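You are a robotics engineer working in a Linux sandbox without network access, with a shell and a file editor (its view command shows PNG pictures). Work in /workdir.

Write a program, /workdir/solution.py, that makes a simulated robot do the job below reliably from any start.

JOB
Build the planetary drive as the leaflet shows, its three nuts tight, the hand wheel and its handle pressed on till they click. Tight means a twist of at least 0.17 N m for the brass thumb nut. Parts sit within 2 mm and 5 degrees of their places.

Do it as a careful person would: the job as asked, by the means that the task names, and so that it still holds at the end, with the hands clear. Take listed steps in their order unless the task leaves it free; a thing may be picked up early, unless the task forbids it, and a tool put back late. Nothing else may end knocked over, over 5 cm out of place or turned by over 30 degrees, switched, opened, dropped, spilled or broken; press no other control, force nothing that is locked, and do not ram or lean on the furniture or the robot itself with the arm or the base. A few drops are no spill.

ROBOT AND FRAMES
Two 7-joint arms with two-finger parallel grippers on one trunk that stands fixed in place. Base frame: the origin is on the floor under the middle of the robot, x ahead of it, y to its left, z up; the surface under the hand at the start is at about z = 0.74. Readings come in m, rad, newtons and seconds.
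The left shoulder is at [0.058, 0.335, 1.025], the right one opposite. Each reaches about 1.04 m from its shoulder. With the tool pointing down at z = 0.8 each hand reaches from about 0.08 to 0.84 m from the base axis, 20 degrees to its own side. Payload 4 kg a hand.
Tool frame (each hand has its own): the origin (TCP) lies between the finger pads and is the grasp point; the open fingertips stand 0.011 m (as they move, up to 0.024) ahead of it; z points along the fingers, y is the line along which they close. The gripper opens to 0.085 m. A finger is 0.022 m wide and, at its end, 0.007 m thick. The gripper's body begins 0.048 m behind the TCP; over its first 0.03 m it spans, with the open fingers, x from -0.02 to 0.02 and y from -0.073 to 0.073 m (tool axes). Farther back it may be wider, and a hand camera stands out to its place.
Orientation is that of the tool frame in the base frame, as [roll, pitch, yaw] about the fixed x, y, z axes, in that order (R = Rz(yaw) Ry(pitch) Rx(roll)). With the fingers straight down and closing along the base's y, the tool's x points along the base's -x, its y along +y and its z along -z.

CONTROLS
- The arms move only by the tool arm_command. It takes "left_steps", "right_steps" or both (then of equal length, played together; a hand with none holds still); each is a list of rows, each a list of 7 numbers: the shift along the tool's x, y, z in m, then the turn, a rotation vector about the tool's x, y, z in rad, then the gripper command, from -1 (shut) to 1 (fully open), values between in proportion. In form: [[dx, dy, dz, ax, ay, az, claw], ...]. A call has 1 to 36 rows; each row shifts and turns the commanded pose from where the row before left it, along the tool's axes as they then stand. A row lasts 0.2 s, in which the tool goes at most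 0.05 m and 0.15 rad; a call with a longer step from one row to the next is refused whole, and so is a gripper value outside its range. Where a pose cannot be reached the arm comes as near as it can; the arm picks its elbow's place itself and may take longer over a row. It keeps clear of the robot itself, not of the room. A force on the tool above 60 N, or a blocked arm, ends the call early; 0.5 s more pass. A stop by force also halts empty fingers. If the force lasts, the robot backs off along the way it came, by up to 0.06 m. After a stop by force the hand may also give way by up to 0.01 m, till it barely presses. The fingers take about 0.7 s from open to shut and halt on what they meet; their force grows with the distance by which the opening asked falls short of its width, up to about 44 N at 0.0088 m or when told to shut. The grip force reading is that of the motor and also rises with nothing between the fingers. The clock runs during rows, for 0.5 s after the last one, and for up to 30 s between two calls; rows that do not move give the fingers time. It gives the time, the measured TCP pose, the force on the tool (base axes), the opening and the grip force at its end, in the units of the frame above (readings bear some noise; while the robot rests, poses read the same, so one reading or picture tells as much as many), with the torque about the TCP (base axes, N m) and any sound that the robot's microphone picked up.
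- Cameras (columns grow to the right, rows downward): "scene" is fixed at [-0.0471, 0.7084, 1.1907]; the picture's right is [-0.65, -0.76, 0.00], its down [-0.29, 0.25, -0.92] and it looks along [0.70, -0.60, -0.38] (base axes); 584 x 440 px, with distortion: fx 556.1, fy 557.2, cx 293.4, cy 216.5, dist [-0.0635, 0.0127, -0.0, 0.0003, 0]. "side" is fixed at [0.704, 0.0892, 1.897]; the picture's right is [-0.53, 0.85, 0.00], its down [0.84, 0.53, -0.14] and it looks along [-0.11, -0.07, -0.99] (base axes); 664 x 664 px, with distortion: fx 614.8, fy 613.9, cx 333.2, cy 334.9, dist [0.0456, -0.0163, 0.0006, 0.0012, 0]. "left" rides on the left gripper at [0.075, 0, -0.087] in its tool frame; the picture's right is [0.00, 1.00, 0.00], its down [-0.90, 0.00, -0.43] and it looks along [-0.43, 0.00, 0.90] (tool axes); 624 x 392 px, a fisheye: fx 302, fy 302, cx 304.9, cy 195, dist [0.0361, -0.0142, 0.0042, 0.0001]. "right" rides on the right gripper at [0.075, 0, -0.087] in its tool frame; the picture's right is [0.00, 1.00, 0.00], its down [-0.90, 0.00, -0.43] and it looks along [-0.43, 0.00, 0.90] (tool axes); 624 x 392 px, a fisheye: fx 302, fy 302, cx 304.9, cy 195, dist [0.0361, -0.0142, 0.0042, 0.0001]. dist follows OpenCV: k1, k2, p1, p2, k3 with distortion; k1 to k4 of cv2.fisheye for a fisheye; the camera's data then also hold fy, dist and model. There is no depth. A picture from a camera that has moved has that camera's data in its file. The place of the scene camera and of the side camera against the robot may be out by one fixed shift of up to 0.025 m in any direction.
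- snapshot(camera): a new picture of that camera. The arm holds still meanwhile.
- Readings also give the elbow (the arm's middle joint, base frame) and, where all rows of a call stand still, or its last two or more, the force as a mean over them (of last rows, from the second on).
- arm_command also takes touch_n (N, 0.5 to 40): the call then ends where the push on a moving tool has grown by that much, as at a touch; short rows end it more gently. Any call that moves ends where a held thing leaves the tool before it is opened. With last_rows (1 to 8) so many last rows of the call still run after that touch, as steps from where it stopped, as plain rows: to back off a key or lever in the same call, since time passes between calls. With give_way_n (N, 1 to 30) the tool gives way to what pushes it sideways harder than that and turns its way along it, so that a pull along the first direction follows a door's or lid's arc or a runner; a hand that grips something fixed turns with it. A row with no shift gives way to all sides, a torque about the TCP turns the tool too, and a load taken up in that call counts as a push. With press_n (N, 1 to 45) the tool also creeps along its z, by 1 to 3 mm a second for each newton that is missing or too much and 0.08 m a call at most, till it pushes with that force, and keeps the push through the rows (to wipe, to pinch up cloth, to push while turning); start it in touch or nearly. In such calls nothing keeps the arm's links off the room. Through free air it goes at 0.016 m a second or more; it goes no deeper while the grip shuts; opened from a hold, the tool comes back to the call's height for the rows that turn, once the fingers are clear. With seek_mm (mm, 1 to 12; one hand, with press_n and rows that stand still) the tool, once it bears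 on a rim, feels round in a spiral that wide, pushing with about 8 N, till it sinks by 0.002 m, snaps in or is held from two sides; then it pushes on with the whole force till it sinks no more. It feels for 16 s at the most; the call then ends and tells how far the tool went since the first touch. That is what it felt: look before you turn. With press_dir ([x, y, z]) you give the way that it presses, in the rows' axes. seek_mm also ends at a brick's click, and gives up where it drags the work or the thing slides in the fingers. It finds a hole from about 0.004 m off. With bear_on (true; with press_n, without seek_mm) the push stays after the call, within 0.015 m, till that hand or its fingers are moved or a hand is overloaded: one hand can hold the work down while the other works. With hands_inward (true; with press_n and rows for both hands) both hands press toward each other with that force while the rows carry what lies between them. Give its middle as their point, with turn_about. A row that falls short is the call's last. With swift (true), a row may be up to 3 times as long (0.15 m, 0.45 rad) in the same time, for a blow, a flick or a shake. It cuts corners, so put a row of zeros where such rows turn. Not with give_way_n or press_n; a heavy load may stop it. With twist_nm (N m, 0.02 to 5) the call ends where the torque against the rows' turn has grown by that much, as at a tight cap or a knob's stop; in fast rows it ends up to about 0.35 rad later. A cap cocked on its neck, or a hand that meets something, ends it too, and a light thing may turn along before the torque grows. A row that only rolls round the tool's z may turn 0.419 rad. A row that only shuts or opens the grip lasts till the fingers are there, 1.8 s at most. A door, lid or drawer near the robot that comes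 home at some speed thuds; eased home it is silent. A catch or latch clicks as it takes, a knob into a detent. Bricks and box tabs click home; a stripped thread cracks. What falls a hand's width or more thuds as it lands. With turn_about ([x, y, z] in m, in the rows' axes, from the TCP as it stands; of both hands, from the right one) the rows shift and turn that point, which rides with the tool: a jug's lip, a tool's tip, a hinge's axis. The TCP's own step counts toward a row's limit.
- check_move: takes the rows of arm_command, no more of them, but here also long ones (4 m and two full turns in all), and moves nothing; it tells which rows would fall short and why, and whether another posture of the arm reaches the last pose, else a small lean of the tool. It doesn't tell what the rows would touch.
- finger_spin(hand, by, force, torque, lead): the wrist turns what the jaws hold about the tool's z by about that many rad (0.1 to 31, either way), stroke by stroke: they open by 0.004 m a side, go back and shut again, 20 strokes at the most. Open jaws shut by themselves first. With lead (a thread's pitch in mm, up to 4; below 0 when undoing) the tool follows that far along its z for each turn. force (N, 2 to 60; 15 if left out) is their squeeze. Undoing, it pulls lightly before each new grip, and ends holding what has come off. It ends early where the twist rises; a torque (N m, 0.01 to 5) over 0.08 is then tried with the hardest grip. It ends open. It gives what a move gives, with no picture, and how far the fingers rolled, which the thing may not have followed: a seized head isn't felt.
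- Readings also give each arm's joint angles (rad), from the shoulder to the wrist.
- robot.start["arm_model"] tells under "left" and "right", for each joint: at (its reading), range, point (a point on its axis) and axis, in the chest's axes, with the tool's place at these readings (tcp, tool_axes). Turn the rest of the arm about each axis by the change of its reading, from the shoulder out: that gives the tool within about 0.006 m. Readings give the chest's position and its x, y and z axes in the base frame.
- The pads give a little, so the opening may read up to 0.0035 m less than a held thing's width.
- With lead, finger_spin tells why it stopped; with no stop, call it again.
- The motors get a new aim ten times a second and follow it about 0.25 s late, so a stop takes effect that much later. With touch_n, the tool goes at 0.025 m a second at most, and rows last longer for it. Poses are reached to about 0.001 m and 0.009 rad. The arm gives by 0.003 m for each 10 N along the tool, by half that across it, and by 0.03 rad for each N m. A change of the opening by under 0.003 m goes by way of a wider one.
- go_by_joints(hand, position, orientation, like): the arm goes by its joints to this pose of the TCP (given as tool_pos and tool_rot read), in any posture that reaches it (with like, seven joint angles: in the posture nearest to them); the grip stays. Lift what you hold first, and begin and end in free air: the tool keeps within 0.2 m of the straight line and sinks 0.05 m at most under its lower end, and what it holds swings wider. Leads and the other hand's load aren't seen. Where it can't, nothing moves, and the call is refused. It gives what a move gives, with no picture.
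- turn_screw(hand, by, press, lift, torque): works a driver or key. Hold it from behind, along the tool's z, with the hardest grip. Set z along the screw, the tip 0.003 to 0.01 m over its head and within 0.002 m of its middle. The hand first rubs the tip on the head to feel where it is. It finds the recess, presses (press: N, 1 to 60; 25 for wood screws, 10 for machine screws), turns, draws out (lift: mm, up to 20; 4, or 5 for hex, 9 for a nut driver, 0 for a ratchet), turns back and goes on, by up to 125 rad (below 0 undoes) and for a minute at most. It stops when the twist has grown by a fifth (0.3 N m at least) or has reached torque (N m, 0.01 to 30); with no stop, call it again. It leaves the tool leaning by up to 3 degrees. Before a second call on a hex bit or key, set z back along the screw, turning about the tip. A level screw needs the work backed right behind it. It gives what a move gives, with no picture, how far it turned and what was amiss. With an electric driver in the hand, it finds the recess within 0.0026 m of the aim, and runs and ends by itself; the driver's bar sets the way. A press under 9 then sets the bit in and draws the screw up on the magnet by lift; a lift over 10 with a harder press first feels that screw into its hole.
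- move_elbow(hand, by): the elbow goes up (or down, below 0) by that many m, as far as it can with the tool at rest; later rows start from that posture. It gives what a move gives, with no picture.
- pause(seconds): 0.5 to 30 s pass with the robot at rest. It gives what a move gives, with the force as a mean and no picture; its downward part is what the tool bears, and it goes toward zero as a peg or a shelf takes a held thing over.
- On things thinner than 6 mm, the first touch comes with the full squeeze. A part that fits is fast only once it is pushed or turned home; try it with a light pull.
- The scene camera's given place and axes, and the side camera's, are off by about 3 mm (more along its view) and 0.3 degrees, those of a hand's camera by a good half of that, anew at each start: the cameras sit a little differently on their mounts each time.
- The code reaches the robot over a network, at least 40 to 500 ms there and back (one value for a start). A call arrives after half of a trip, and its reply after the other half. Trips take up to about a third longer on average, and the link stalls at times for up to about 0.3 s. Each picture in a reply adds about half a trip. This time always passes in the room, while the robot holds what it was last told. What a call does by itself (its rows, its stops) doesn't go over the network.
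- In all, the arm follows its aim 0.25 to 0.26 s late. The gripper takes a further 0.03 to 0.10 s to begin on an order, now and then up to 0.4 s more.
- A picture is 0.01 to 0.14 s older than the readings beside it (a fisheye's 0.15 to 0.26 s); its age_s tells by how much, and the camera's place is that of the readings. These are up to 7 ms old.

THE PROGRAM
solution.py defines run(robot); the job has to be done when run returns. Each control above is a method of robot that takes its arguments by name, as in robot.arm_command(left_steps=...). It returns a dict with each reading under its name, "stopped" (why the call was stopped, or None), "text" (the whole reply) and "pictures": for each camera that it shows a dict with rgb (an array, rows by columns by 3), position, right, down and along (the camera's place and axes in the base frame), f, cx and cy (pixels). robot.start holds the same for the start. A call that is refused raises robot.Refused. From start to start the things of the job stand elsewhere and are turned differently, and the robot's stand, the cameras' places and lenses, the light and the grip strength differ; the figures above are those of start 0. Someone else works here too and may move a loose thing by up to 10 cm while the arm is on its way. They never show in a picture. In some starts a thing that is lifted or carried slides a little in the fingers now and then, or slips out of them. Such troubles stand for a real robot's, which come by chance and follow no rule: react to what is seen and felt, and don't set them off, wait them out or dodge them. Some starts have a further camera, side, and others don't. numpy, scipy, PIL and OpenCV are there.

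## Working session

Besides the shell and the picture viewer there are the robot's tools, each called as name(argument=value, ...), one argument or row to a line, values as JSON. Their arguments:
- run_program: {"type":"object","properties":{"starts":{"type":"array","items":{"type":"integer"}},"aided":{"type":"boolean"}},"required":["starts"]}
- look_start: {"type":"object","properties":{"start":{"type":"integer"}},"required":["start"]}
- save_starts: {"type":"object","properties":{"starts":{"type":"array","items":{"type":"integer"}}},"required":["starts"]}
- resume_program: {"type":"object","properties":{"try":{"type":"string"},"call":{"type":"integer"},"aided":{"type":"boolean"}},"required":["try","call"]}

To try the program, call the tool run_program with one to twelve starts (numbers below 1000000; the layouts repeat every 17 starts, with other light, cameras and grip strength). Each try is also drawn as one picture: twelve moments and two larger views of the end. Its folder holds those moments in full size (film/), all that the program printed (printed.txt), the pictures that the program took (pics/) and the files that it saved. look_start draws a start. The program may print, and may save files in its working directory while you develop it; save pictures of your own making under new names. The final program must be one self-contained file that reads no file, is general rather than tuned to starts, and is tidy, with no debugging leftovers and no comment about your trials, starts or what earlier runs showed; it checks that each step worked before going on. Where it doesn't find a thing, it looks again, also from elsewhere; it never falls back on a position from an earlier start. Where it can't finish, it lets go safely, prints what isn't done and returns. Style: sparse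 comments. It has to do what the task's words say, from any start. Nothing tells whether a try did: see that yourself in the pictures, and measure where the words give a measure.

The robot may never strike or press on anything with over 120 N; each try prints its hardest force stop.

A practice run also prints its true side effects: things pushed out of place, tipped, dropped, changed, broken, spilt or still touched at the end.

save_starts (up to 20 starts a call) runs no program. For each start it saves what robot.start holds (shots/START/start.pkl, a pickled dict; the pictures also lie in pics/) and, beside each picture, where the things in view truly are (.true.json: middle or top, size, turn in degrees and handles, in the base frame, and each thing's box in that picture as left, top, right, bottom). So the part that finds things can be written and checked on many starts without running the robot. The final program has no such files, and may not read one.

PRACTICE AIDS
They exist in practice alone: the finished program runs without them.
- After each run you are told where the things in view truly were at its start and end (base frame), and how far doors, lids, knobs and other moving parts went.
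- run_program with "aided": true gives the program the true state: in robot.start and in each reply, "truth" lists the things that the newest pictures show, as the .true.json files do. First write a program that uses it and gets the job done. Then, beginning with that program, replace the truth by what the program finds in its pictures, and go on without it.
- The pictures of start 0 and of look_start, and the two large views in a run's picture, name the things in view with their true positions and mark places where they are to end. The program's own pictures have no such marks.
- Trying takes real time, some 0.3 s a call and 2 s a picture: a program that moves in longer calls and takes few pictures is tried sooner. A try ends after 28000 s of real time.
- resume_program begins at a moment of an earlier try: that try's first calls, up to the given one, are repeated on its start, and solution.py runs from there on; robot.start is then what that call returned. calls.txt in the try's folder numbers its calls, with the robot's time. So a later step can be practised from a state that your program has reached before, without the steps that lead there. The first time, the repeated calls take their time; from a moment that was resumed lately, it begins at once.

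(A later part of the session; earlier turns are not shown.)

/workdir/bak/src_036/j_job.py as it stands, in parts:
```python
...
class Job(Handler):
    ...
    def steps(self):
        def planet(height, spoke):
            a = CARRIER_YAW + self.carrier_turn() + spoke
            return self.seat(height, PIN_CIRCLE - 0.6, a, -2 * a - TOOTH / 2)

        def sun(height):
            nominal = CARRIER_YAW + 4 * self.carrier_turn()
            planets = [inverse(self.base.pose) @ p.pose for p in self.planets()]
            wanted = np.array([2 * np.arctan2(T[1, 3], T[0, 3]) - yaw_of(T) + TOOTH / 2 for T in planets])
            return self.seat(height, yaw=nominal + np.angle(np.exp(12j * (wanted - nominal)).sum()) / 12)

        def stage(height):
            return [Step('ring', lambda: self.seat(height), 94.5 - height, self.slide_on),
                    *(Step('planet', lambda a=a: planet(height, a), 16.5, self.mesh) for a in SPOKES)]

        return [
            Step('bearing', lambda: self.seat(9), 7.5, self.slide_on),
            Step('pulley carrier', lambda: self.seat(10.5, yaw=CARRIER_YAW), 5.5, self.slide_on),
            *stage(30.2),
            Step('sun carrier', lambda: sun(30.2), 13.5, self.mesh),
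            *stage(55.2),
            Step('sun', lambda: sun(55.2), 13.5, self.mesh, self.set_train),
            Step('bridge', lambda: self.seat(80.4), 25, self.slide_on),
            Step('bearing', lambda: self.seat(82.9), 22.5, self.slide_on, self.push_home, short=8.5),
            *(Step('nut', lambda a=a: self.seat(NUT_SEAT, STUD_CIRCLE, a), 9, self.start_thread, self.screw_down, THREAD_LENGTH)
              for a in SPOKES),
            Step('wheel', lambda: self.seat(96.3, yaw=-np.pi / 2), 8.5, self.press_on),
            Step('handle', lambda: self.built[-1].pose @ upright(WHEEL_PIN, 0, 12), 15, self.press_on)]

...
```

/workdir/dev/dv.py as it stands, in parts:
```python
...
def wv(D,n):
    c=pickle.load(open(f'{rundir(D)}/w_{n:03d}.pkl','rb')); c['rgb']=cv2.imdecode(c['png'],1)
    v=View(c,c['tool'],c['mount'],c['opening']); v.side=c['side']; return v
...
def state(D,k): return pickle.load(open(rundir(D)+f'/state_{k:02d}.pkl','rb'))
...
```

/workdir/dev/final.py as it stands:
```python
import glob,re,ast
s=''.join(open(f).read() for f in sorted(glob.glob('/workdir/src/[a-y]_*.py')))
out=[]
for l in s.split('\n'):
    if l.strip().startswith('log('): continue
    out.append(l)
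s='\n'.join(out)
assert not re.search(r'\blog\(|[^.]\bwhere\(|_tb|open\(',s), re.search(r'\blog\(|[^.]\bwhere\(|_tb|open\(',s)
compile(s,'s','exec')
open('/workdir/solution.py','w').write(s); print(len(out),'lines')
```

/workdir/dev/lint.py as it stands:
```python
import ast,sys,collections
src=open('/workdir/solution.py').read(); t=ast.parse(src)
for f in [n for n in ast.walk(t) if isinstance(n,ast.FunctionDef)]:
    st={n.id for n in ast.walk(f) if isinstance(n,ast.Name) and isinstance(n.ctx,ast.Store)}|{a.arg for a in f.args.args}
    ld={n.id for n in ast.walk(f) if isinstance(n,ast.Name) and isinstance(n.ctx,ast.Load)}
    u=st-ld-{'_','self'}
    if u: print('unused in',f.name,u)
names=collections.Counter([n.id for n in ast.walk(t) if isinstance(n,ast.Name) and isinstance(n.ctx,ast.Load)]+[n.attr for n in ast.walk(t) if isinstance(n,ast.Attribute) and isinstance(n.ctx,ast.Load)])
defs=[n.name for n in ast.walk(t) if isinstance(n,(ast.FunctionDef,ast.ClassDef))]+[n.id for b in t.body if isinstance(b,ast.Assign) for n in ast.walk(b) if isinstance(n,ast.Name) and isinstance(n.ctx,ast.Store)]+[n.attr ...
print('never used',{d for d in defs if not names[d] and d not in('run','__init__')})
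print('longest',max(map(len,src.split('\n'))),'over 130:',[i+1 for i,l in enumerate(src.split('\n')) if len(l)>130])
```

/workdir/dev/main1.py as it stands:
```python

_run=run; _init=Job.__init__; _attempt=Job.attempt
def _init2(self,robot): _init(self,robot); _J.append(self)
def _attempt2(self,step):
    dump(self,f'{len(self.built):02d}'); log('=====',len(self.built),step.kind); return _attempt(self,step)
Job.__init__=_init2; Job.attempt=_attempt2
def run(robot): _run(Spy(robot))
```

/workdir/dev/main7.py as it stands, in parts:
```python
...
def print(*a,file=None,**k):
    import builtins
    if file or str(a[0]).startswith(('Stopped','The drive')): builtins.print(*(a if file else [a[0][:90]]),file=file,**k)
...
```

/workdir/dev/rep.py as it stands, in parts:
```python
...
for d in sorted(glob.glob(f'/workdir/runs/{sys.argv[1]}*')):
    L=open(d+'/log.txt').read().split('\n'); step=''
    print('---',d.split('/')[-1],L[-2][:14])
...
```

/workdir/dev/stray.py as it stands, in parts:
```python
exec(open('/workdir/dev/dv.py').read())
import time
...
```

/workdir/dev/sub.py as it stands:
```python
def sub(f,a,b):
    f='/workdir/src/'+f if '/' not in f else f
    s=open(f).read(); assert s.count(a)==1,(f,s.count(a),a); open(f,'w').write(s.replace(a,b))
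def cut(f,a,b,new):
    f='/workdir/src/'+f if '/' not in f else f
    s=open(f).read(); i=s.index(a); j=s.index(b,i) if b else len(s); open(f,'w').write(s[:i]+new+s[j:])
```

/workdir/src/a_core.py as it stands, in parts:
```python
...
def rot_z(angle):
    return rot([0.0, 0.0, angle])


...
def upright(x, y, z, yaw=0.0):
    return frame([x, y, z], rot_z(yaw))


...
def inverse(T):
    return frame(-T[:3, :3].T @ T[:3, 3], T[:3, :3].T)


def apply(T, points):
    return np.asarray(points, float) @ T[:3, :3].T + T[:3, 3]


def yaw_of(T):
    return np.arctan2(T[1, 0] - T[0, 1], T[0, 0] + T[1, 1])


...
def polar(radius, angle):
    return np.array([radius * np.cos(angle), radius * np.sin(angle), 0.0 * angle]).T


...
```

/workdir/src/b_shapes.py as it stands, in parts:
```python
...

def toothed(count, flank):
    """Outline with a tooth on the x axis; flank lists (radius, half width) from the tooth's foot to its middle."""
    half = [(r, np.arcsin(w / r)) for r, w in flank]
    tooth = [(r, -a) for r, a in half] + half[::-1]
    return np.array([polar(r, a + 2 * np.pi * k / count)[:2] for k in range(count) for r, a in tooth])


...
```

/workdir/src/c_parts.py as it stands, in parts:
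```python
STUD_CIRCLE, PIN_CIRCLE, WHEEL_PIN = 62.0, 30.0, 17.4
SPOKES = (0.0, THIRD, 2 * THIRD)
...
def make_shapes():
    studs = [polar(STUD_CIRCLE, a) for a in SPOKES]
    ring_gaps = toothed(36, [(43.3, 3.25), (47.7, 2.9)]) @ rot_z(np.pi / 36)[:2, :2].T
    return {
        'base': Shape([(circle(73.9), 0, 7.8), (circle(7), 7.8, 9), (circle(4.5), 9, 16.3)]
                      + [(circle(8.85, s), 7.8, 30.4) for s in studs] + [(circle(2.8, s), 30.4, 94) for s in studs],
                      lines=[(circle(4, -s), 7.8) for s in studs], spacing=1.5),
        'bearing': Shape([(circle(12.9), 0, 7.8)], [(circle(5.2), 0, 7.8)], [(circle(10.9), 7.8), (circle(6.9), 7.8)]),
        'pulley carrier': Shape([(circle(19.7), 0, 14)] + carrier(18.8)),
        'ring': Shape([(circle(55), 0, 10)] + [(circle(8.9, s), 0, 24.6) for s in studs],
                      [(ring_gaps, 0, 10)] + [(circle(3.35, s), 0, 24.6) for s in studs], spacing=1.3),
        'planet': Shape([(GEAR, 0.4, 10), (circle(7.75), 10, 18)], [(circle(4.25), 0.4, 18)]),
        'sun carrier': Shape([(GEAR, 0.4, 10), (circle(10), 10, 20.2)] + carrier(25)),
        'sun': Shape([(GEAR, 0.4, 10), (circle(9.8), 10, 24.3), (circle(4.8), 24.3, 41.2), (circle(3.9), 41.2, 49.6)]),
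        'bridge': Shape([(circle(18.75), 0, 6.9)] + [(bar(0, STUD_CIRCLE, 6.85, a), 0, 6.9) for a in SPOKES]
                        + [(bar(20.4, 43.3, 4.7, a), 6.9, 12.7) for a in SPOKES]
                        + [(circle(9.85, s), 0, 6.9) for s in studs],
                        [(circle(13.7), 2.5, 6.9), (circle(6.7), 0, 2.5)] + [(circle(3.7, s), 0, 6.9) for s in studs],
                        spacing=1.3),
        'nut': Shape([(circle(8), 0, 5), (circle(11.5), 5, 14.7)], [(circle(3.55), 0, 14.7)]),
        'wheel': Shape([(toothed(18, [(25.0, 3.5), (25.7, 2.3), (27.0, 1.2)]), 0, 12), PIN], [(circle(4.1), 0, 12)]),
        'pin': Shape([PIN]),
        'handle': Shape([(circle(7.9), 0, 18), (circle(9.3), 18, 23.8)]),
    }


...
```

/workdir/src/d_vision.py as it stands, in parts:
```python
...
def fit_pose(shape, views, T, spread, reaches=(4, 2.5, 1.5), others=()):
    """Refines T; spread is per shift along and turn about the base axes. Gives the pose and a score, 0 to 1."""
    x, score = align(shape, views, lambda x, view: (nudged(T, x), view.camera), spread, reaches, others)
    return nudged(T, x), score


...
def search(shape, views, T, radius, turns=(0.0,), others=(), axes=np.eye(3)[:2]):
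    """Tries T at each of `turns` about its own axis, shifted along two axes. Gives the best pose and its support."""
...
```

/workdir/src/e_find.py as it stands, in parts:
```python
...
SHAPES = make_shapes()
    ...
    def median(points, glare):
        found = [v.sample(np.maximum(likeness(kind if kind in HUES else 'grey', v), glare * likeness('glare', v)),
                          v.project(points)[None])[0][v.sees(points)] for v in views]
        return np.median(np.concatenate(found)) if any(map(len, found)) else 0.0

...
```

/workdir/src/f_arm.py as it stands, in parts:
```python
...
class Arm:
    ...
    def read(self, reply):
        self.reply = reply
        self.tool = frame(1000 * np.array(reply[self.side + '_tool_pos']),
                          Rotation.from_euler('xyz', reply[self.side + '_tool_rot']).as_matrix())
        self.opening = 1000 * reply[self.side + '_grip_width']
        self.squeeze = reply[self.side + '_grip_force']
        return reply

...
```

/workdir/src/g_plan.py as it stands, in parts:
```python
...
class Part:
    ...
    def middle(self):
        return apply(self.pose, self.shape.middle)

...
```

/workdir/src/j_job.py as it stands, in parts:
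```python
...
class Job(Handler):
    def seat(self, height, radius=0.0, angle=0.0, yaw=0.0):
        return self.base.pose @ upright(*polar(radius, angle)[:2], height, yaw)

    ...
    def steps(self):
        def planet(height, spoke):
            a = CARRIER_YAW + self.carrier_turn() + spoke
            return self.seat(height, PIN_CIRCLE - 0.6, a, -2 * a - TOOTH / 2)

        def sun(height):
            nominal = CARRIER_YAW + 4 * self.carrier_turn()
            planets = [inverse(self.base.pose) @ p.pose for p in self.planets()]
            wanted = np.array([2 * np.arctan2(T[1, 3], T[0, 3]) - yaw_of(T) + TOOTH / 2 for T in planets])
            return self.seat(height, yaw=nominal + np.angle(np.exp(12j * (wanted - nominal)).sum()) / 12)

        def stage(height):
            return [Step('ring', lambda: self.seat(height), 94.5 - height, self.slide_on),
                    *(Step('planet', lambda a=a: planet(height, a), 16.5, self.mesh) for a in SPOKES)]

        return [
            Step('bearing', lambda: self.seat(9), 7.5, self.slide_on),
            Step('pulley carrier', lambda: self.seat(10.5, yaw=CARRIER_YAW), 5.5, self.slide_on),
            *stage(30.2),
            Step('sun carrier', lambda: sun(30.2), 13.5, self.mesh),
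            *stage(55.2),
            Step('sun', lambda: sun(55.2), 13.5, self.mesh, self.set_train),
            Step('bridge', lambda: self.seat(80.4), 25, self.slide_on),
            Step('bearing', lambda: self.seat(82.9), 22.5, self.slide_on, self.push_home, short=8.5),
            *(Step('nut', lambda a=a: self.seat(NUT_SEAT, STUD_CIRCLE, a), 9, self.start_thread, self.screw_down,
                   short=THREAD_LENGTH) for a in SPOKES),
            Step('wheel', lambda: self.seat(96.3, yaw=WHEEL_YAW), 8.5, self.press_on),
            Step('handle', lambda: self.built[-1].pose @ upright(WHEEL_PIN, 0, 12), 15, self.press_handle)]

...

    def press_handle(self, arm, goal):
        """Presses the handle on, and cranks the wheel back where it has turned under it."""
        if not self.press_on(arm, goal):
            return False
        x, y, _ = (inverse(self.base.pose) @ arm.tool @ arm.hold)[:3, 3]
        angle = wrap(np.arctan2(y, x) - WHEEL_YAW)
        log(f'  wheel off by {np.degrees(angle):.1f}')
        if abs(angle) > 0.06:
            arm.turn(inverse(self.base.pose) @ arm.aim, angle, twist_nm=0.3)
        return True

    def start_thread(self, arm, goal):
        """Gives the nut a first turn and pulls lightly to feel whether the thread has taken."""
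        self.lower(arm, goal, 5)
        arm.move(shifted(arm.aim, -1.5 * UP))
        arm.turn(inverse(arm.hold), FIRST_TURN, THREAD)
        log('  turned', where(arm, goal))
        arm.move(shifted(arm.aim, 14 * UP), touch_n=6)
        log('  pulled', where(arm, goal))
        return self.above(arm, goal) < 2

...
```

```bash
cd /workdir; cat > dev/wheelend.py <<'E'
exec(open('/workdir/dev/dv.py').read())
import re
np.set_printoptions(suppress=True,linewidth=200)
def log(*a): pass
for pat in sys.argv[1:]:
  for d in sorted(glob.glob(f'/workdir/runs/{pat}*')):
    D=d.split('/')[-1]
    try: st=state(D,18); L=open(d+'/log.txt').read()
    except Exception: continue
    if 'built handle' not in L: continue
    n=len(glob.glob(d+'/w_*.pkl')); v=wv(D,n); W=st['built'][-1][1]; B=st['base']
    H=W@upright(WHEEL_PIN,0,12)
    T=search(SHAPES['wheel'],[v],W,1.5,np.arange(-9,10)*0.018,[(SHAPES['handle'],H)])[0]
    T,s=fit_pose(SHAPES['wheel'],[v],T,(1,1,0.3,0,0,0.1),others=[(SHAPES['handle'],H)])
    H2,s2=fit_pose(SHAPES['handle'],[v],search(SHAPES['handle'],[v],H,3)[0],(1,1,0.1,0,0,0))
    r=H2[:3,3]-T[:3,3]
    tail=L[L.index('===== 18'):]
    over=re.findall(r'over seat.*?\[(.*?)\] rot',tail)[-1].split()[:2]; low=re.findall(r'lowered \[(.*?)\]',tail)[-1].split()[:2]; off=re.findall(r'off by (\S+)',tail)
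    print(D,'before %.1f'%(np.degrees(yaw_of(inverse(B)@W))+90),'after %.1f (%.2f)'%(np.degrees(yaw_of(inverse(B)@T))+90,s),'by handle %.1f r %.1f (%.2f)'%(np.degrees(np.arctan2(r[1],r[0])-yaw_of(B))+90,np.hypot(*r[:2]),s2),'centre',np.round((T-B)[:2,3],1),'over',over,'low',low,off)
E
python dev/wheelend.py 028 029 032 036 037 038
```

```text
028_start102 before -0.2 after 0.1 (0.52) by handle -2.5 r 17.7 (0.62) centre [0.8 0.3] over ['0.6', '-1.21'] low ['0.77', '0.21'] []
028_start103 before 0.6 after 1.6 (0.52) by handle -1.1 r 18.1 (0.55) centre [0.2 0.8] over ['-0.41', '-0.08'] low ['0.07', '0.25'] []
028_start104 before 0.3 after 2.2 (0.47) by handle -0.9 r 18.1 (0.51) centre [0.8 0.4] over ['-0.', '0.03'] low ['0.58', '-0.46'] []
028_start105 before 0.3 after 2.8 (0.52) by handle -0.0 r 17.7 (0.59) centre [-0.  -0.3] over ['0.02', '0.41'] low ['1.22', '-0.19'] []
028_start106 before 0.5 after 1.1 (0.43) by handle -1.0 r 17.8 (0.46) centre [0.5 0.2] over ['0.36', '-0.02'] low ['1.03', '-0.87'] []
028_start107 before -0.3 after 3.1 (0.50) by handle 0.0 r 17.9 (0.58) centre [-0.5  0.6] over ['-0.15', '-0.29'] low ['0.51', '-0.34'] []
029_start109 before 0.0 after 0.8 (0.45) by handle -2.6 r 17.9 (0.51) centre [ 0.8 -0.1] over ['-0.24', '-0.19'] low ['0.67', '-0.16'] []
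029_start110 before 0.1 after 2.2 (0.51) by handle -0.3 r 18.0 (0.46) centre [ 1.1 -0.2] over ['-0.23', '-0.37'] low ['1.04', '-1.74'] []
029_start111 before -0.2 after 4.0 (0.49) by handle 1.4 r 17.8 (0.51) centre [0.7 0.2] over ['0.21', '0.8'] low ['1.71', '0.3'] []
029_start112 before 0.1 after 4.1 (0.51) by handle 1.3 r 17.5 (0.65) centre [-0.2 -0.2] over ['-0.15', '-0.34'] low ['0.82', '-0.64'] []
029_start113 before -0.4 after 0.5 (0.51) by handle -2.1 r 17.9 (0.63) centre [ 1.  -0.2] over ['0.16', '0.31'] low ['0.84', '-0.81'] []
032_start108 before -0.0 after 4.8 (0.42) by handle 1.5 r 18.0 (0.41) centre [0.9 0.5] over ['-0.', '-0.01'] low ['1.26', '0.17'] []
032_start114 before -0.1 after -0.4 (0.38) by handle -3.2 r 18.0 (0.43) centre [0.4 0.3] over ['0.26', '-0.27'] low ['0.87', '0.45'] []
032_start115 before 0.7 after 2.5 (0.49) by handle -0.9 r 17.8 (0.54) centre [-0.1 -0.1] over ['0.13', '0.44'] low ['0.73', '-0.16'] []
032_start116 before -0.3 after 1.0 (0.52) by handle -1.4 r 17.9 (0.56) centre [0.6 0.4] over ['0.11', '-0.39'] low ['1.35', '-0.23'] []
032_start117 before 0.5 after 0.6 (0.51) by handle -1.5 r 18.0 (0.53) centre [0.2 0.5] over ['-0.09', '0.07'] low ['0.11', '-0.93'] []
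032_start118 before 0.9 after 1.7 (0.55) by handle -0.4 r 18.1 (0.62) centre [0.5 0.1] over ['0.18', '-0.44'] low ['0.88', '-0.88'] []
036_start119 before -0.5 after 3.1 (0.45) by handle -0.6 r 17.8 (0.51) centre [-0.1  0.1] over ['0.14', '0.24'] low ['0.44', '-0.06'] []
036_start120 before -0.2 after 2.7 (0.45) by handle -0.5 r 18.2 (0.56) centre [0.  0.3] over ['-0.34', '-0.26'] low ['0.28', '-0.3'] []
037_start127 before 0.6 after -2.6 (0.43) by handle -5.6 r 18.0 (0.46) centre [-0.1  0.7] over ['-0.13', '0.2'] low ['0.07', '-0.31'] []
037_start128 before -0.7 after -5.0 (0.47) by handle -6.4 r 17.9 (0.56) centre [-0.7  0.5] over ['0.01', '-0.49'] low ['-0.19', '-0.99'] []
037_start129 before 0.3 after -3.9 (0.50) by handle -6.0 r 17.8 (0.58) centre [0.2 0. ] over ['0.1', '-0.31'] low ['0.68', '0.46'] []
038_start130 before -0.2 after -2.8 (0.51) by handle -5.7 r 17.7 (0.59) centre [0.3 0.2] over ['0.54', '1.02'] low ['1.66', '-0.05'] ['5.2']
038_start131 before 0.6 after -4.4 (0.47) by handle -6.5 r 17.8 (0.47) centre [ 0.2 -0.3] over ['-0.09', '0.1'] low ['1.75', '-0.08'] ['6.3']
038_start132 before 0.9 after 4.1 (0.52) by handle 1.2 r 17.7 (0.59) centre [-0.4 -0.2] over ['-0.06', '0.08'] low ['0.44', '0.08'] ['2.3']
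038_start133 before -0.3 after 0.1 (0.46) by handle -2.4 r 17.9 (0.60) centre [0.4 0.1] over ['-0.3', '0.28'] low ['-0.4', '-0.42'] ['-1.6']
038_start134 before 0.3 after 2.7 (0.50) by handle 1.2 r 18.0 (0.62) centre [ 0.4 -0.1] over ['0.54', '-1.21'] low ['3.28', '-1.46'] ['7.8']
038_start135 before 0.7 after 1.2 (0.50) by handle -1.0 r 17.8 (0.58) centre [-0.8  0.3] over ['0.14', '-0.1'] low ['1.2', '-1.51'] ['4.2']
```

```bash
cd /workdir; cat > /tmp/p.py <<'E'
exec(open('/workdir/dev/dv.py').read())
import re,collections
np.set_printoptions(suppress=True,linewidth=200,precision=2)
def log(*a): pass
out=[]
for d in sorted(glob.glob('/workdir/runs/0[23][2689]_*')):
    D=d.split('/')[-1]
    try: st=state(D,18); L=open(d+'/log.txt').read()
    except Exception: continue
    n=int(re.findall(r'\(look (\d+)',L[:L.index('===== 18')])[-1]); v=wv(D,n); W=st['built'][-1][1]
    T,s=fit_pose(SHAPES['wheel'],[v],W,(1,1,0.1,0,0,0.1))
    P,s2=fit_pose(SHAPES['pin'],[v],search(SHAPES['pin'],[v],T,2)[0],(1,1,0,0,0,0),(2.5,1.5))
    p=apply(inverse(T)@P,[WHEEL_PIN,0,0]); out.append([*p[:2],s2])
out=np.array(out); print(len(out),np.median(out,0),out.std(0))
R=collections.defaultdict(list)
for f in sorted(glob.glob('/workdir/runs/0[23][289]_*/log.txt')):
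    k=None
    for l in open(f):
        if '=====' in l: k=l.split('=====')[1].strip(); over=None
        m=re.search(r'over seat.*?\[(.*?)\] rot',l)
        if m: over=np.array(m[1].split(),float); low=None
        m=re.search(r'lowered \[(.*?)\]',l)
        if m and low is None: low=np.array(m[1].split(),float)
        m=re.search(r'built .*? \[(.*?)\] yaw (\S+) score (\S+)',l)
        if m and over is not None and low is not None: R[k].append(np.r_[over[:2],low-np.r_[over[:2],0],np.array(m[1].split(),float),float(m[3])]); over=None
for k in sorted(R,key=lambda k:int(k.split()[0])): a=np.array(R[k]); print(f'{k:17}',len(a),np.median(a,0),'sd',a.std(0)[:4],'min',a[:,-1].min())
E
python /tmp/p.py
```

```text
25 [17.8  -0.59  0.49] [0.15 0.23 0.16]
0 bearing         24 [-0.02 -0.04  0.    0.08 -0.19  0.01  0.04  0.38  0.76] sd [0.46 0.44 0.43 0.52] min 0.58
1 pulley carrier  24 [-0.03 -0.06  0.25 -0.07  0.11 -0.14 -0.14 -0.49  0.61] sd [0.29 0.25 0.41 0.32] min 0.55
2 ring            24 [-0.02 -0.04  0.33 -0.23  0.33  0.06  0.08  0.24  0.68] sd [0.49 0.47 0.65 0.54] min 0.55
3 planet          23 [-0.05 -0.02 -0.24  0.02 -0.12  0.01 -0.08 -0.18  0.62] sd [0.28 0.3  0.59 0.51] min 0.56
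4 planet          23 [-0.08  0.04 -0.37  0.05  0.22 -0.34 -0.18  0.02  0.66] sd [0.22 0.31 0.68 0.6 ] min 0.61
5 planet          23 [ 0.16  0.   -0.14 -0.2  -0.06 -0.01 -0.4  -0.04  0.63] sd [0.44 0.35 0.8  0.68] min 0.54
6 sun carrier     23 [ 0.3   0.06 -0.33 -0.16  0.   -0.16  0.04 -0.69  0.57] sd [0.36 0.34 0.49 0.56] min 0.5
7 ring            23 [0.2  0.04 0.12 0.03 0.19 0.12 0.3  0.15 0.63] sd [0.4  0.3  0.42 0.55] min 0.56
8 planet          23 [ 0.05 -0.04  0.06  0.    0.12  0.14 -0.23 -0.04  0.58] sd [0.25 0.25 0.65 0.44] min 0.54
9 planet          23 [ 0.    0.03 -0.17  0.1   0.06 -0.01 -0.1  -0.05  0.6 ] sd [0.27 0.34 0.64 0.72] min 0.54
10 planet         23 [-0.07 -0.19  0.    0.1   0.02  0.32  0.11 -0.09  0.59] sd [0.22 0.55 0.54 0.43] min 0.54
11 sun            23 [ 0.13 -0.12  0.    0.12 -0.18 -0.13 -0.24 -0.84  0.5 ] sd [0.39 0.34 0.6  0.68] min 0.44
12 bridge         23 [-0.19  0.    0.23 -0.1   0.24  0.06  0.    0.3   0.6 ] sd [0.47 0.44 0.5  0.46] min 0.51
13 bearing        23 [-0.16  0.06  0.01 -0.1  -0.5   0.13 -0.26  1.05  0.82] sd [0.31 0.28 0.42 0.34] min 0.72
14 nut            23 [ 0.01  0.1  -0.2  -0.14 -0.42  0.1  -0.23  0.2   0.63] sd [0.27 0.48 0.36 0.54] min 0.57
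15 nut            23 [-0.09 -0.02  0.03  0.04 -0.33  0.18 -0.19  0.09  0.64] sd [0.41 0.45 0.36 0.49] min 0.53
16 nut            23 [-0.04  0.02  0.03  0.01 -0.48  0.15 -0.27  0.49  0.62] sd [0.32 0.23 0.42 0.35] min 0.53
17 wheel          23 [ 0.09  0.04  0.2  -0.03 -0.77  0.23 -0.12 -0.2   0.5 ] sd [0.35 0.24 0.61 0.51] min 0.37
18 handle         23 [ 0.02 -0.02  0.7  -0.49 -0.71  0.04 -0.29  0.3   0.58] sd [0.27 0.51 0.44 0.67] min 0.41
```

```bash
cd /workdir; cat > /tmp/e.py <<'E'
import sys; sys.path.insert(0,'/workdir/dev')
from sub import *
J='j_job.py'
cut(J,"    def press_handle(","    def start_thread(","")
sub(J,"15, self.press_handle)]","15, self.press_on)]")
sub('c_parts.py','62.0, 30.0, 17.4','62.0, 30.0, 17.9')
sub('b_shapes.py','''def toothed(count, flank):
    """Outline with a tooth on the x axis; flank lists (radius, half width) from the tooth's foot to its middle."""''','''def toothed(count, flank, angle=0.0):
    """Outline with a tooth at this angle; flank lists (radius, half width) from the tooth's foot to its middle."""''')
sub('b_shapes.py','polar(r, a + 2 * np.pi * k / count)','polar(r, angle + a + 2 * np.pi * k / count)')
sub('c_parts.py','''(47.7, 2.9)]) @ rot_z(np.pi / 36)[:2, :2].T''','''(47.7, 2.9)], np.pi / 36)''')
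sub('c_parts.py','''(27.0, 1.2)]), 0, 12)''','''(27.0, 1.2)], 0.04), 0, 12)''')
E
python /tmp/e.py; python /tmp/p.py 2>&1 | head -1; python dev/final.py; python dev/lint.py; python dev/build.py dev/main1.py; grep -B3 -A22 "===== 4 planet" runs/038_start131/log.txt | cut -c1-160 | grep -v look
```

```text
25 [17.82  0.01  0.48] [0.13 0.18 0.16]
1927 lines
unused in edges {'eye'}
never used set()
longest 124 over 130: []
[107 160s]   built planet [ 0.06 -0.05 -0.31] yaw -0.0 score 0.62
[107 160s]   carrier by -1.5 to -1.6 score 0.62
[107 160s] STATE 04 call 107
[107 160s] ===== 4 planet
[107 160s] direct [4.6, 0.8, 2.5, 0.8, 2.3]
[107 160s] pick planet left [ 390. -118.  740.] yaw 2.42 lean 0
[109 163s]   seen planet [-0.1  0.6  0. ] score 0.66 colour 1.00
[114 168s]   gripped 15.8 err [ 0.9 -0.5  0.9] F [-0.1 -1.2 -0.1] G 34.3
[117 173s]   hold fixed [0.1 0.5 0. ] [-0. -0.  0.] 0.48; moved [0.1 0.6 0. ] [ 0.   0.  -0.1] 0.48; free [ 0.1  0.6 -0.2] [ 0.  -0.7 -0. ] 0.49;
[122 177s]   over seat: yaw 1.64 lean 0 [ 0.08  0.26 18.12] rot [-0.1 -0.1  0. ] F [0.3 0.6 0. ] w 15.8
[123 178s]    ! arm_command ['stopped in row 1 (left hand): touch']
[123 178s]   lowered [-0.52 -0.31 11.72] rot [-0.1 -0.1 -0. ] F [-0.9 -0.4  0.4] w 15.8
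[124 179s]    ! arm_command ['stopped in row 1 (left hand): touch']
[124 179s]   lowered [-0.42  0.29 11.02] rot [-0.1 -0.1 -0. ] F [0.4 0.4 0.4] w 15.8
[128 182s]    ! arm_command ['stopped in row 1 (left hand): touch']
[128 182s]   lowered [ 0.07 -0.88 10.82] rot [-0.  -0.1  7.4] F [-1.1  0.7  0.3] w 15.8
[132 186s]    ! arm_command ['stopped in row 1 (left hand): touch']
[132 186s]   lowered [ 0.47 -0.76 11.13] rot [ 0.3  0.6 -7.5] F [-0.9 -0.3  2.2] w 15.8
[135 189s]    ! arm_command ['stopped in row 1 (left hand): touch']
[135 189s]   lowered [ 0.02  0.47 11.22] rot [-0.1  0.  14.9] F [-0.9 -0.4  1.6] w 15.8
[135 189s] TROUBLE the planet does not mesh
[137 190s]    ! check_move ['every row is in reach']
[137 190s] set down at [435.  20. 740.] needed -0 limit 58 wound 2.8
[139 194s]    ! arm_command ['stopped in row 1 (left hand): touch']
```

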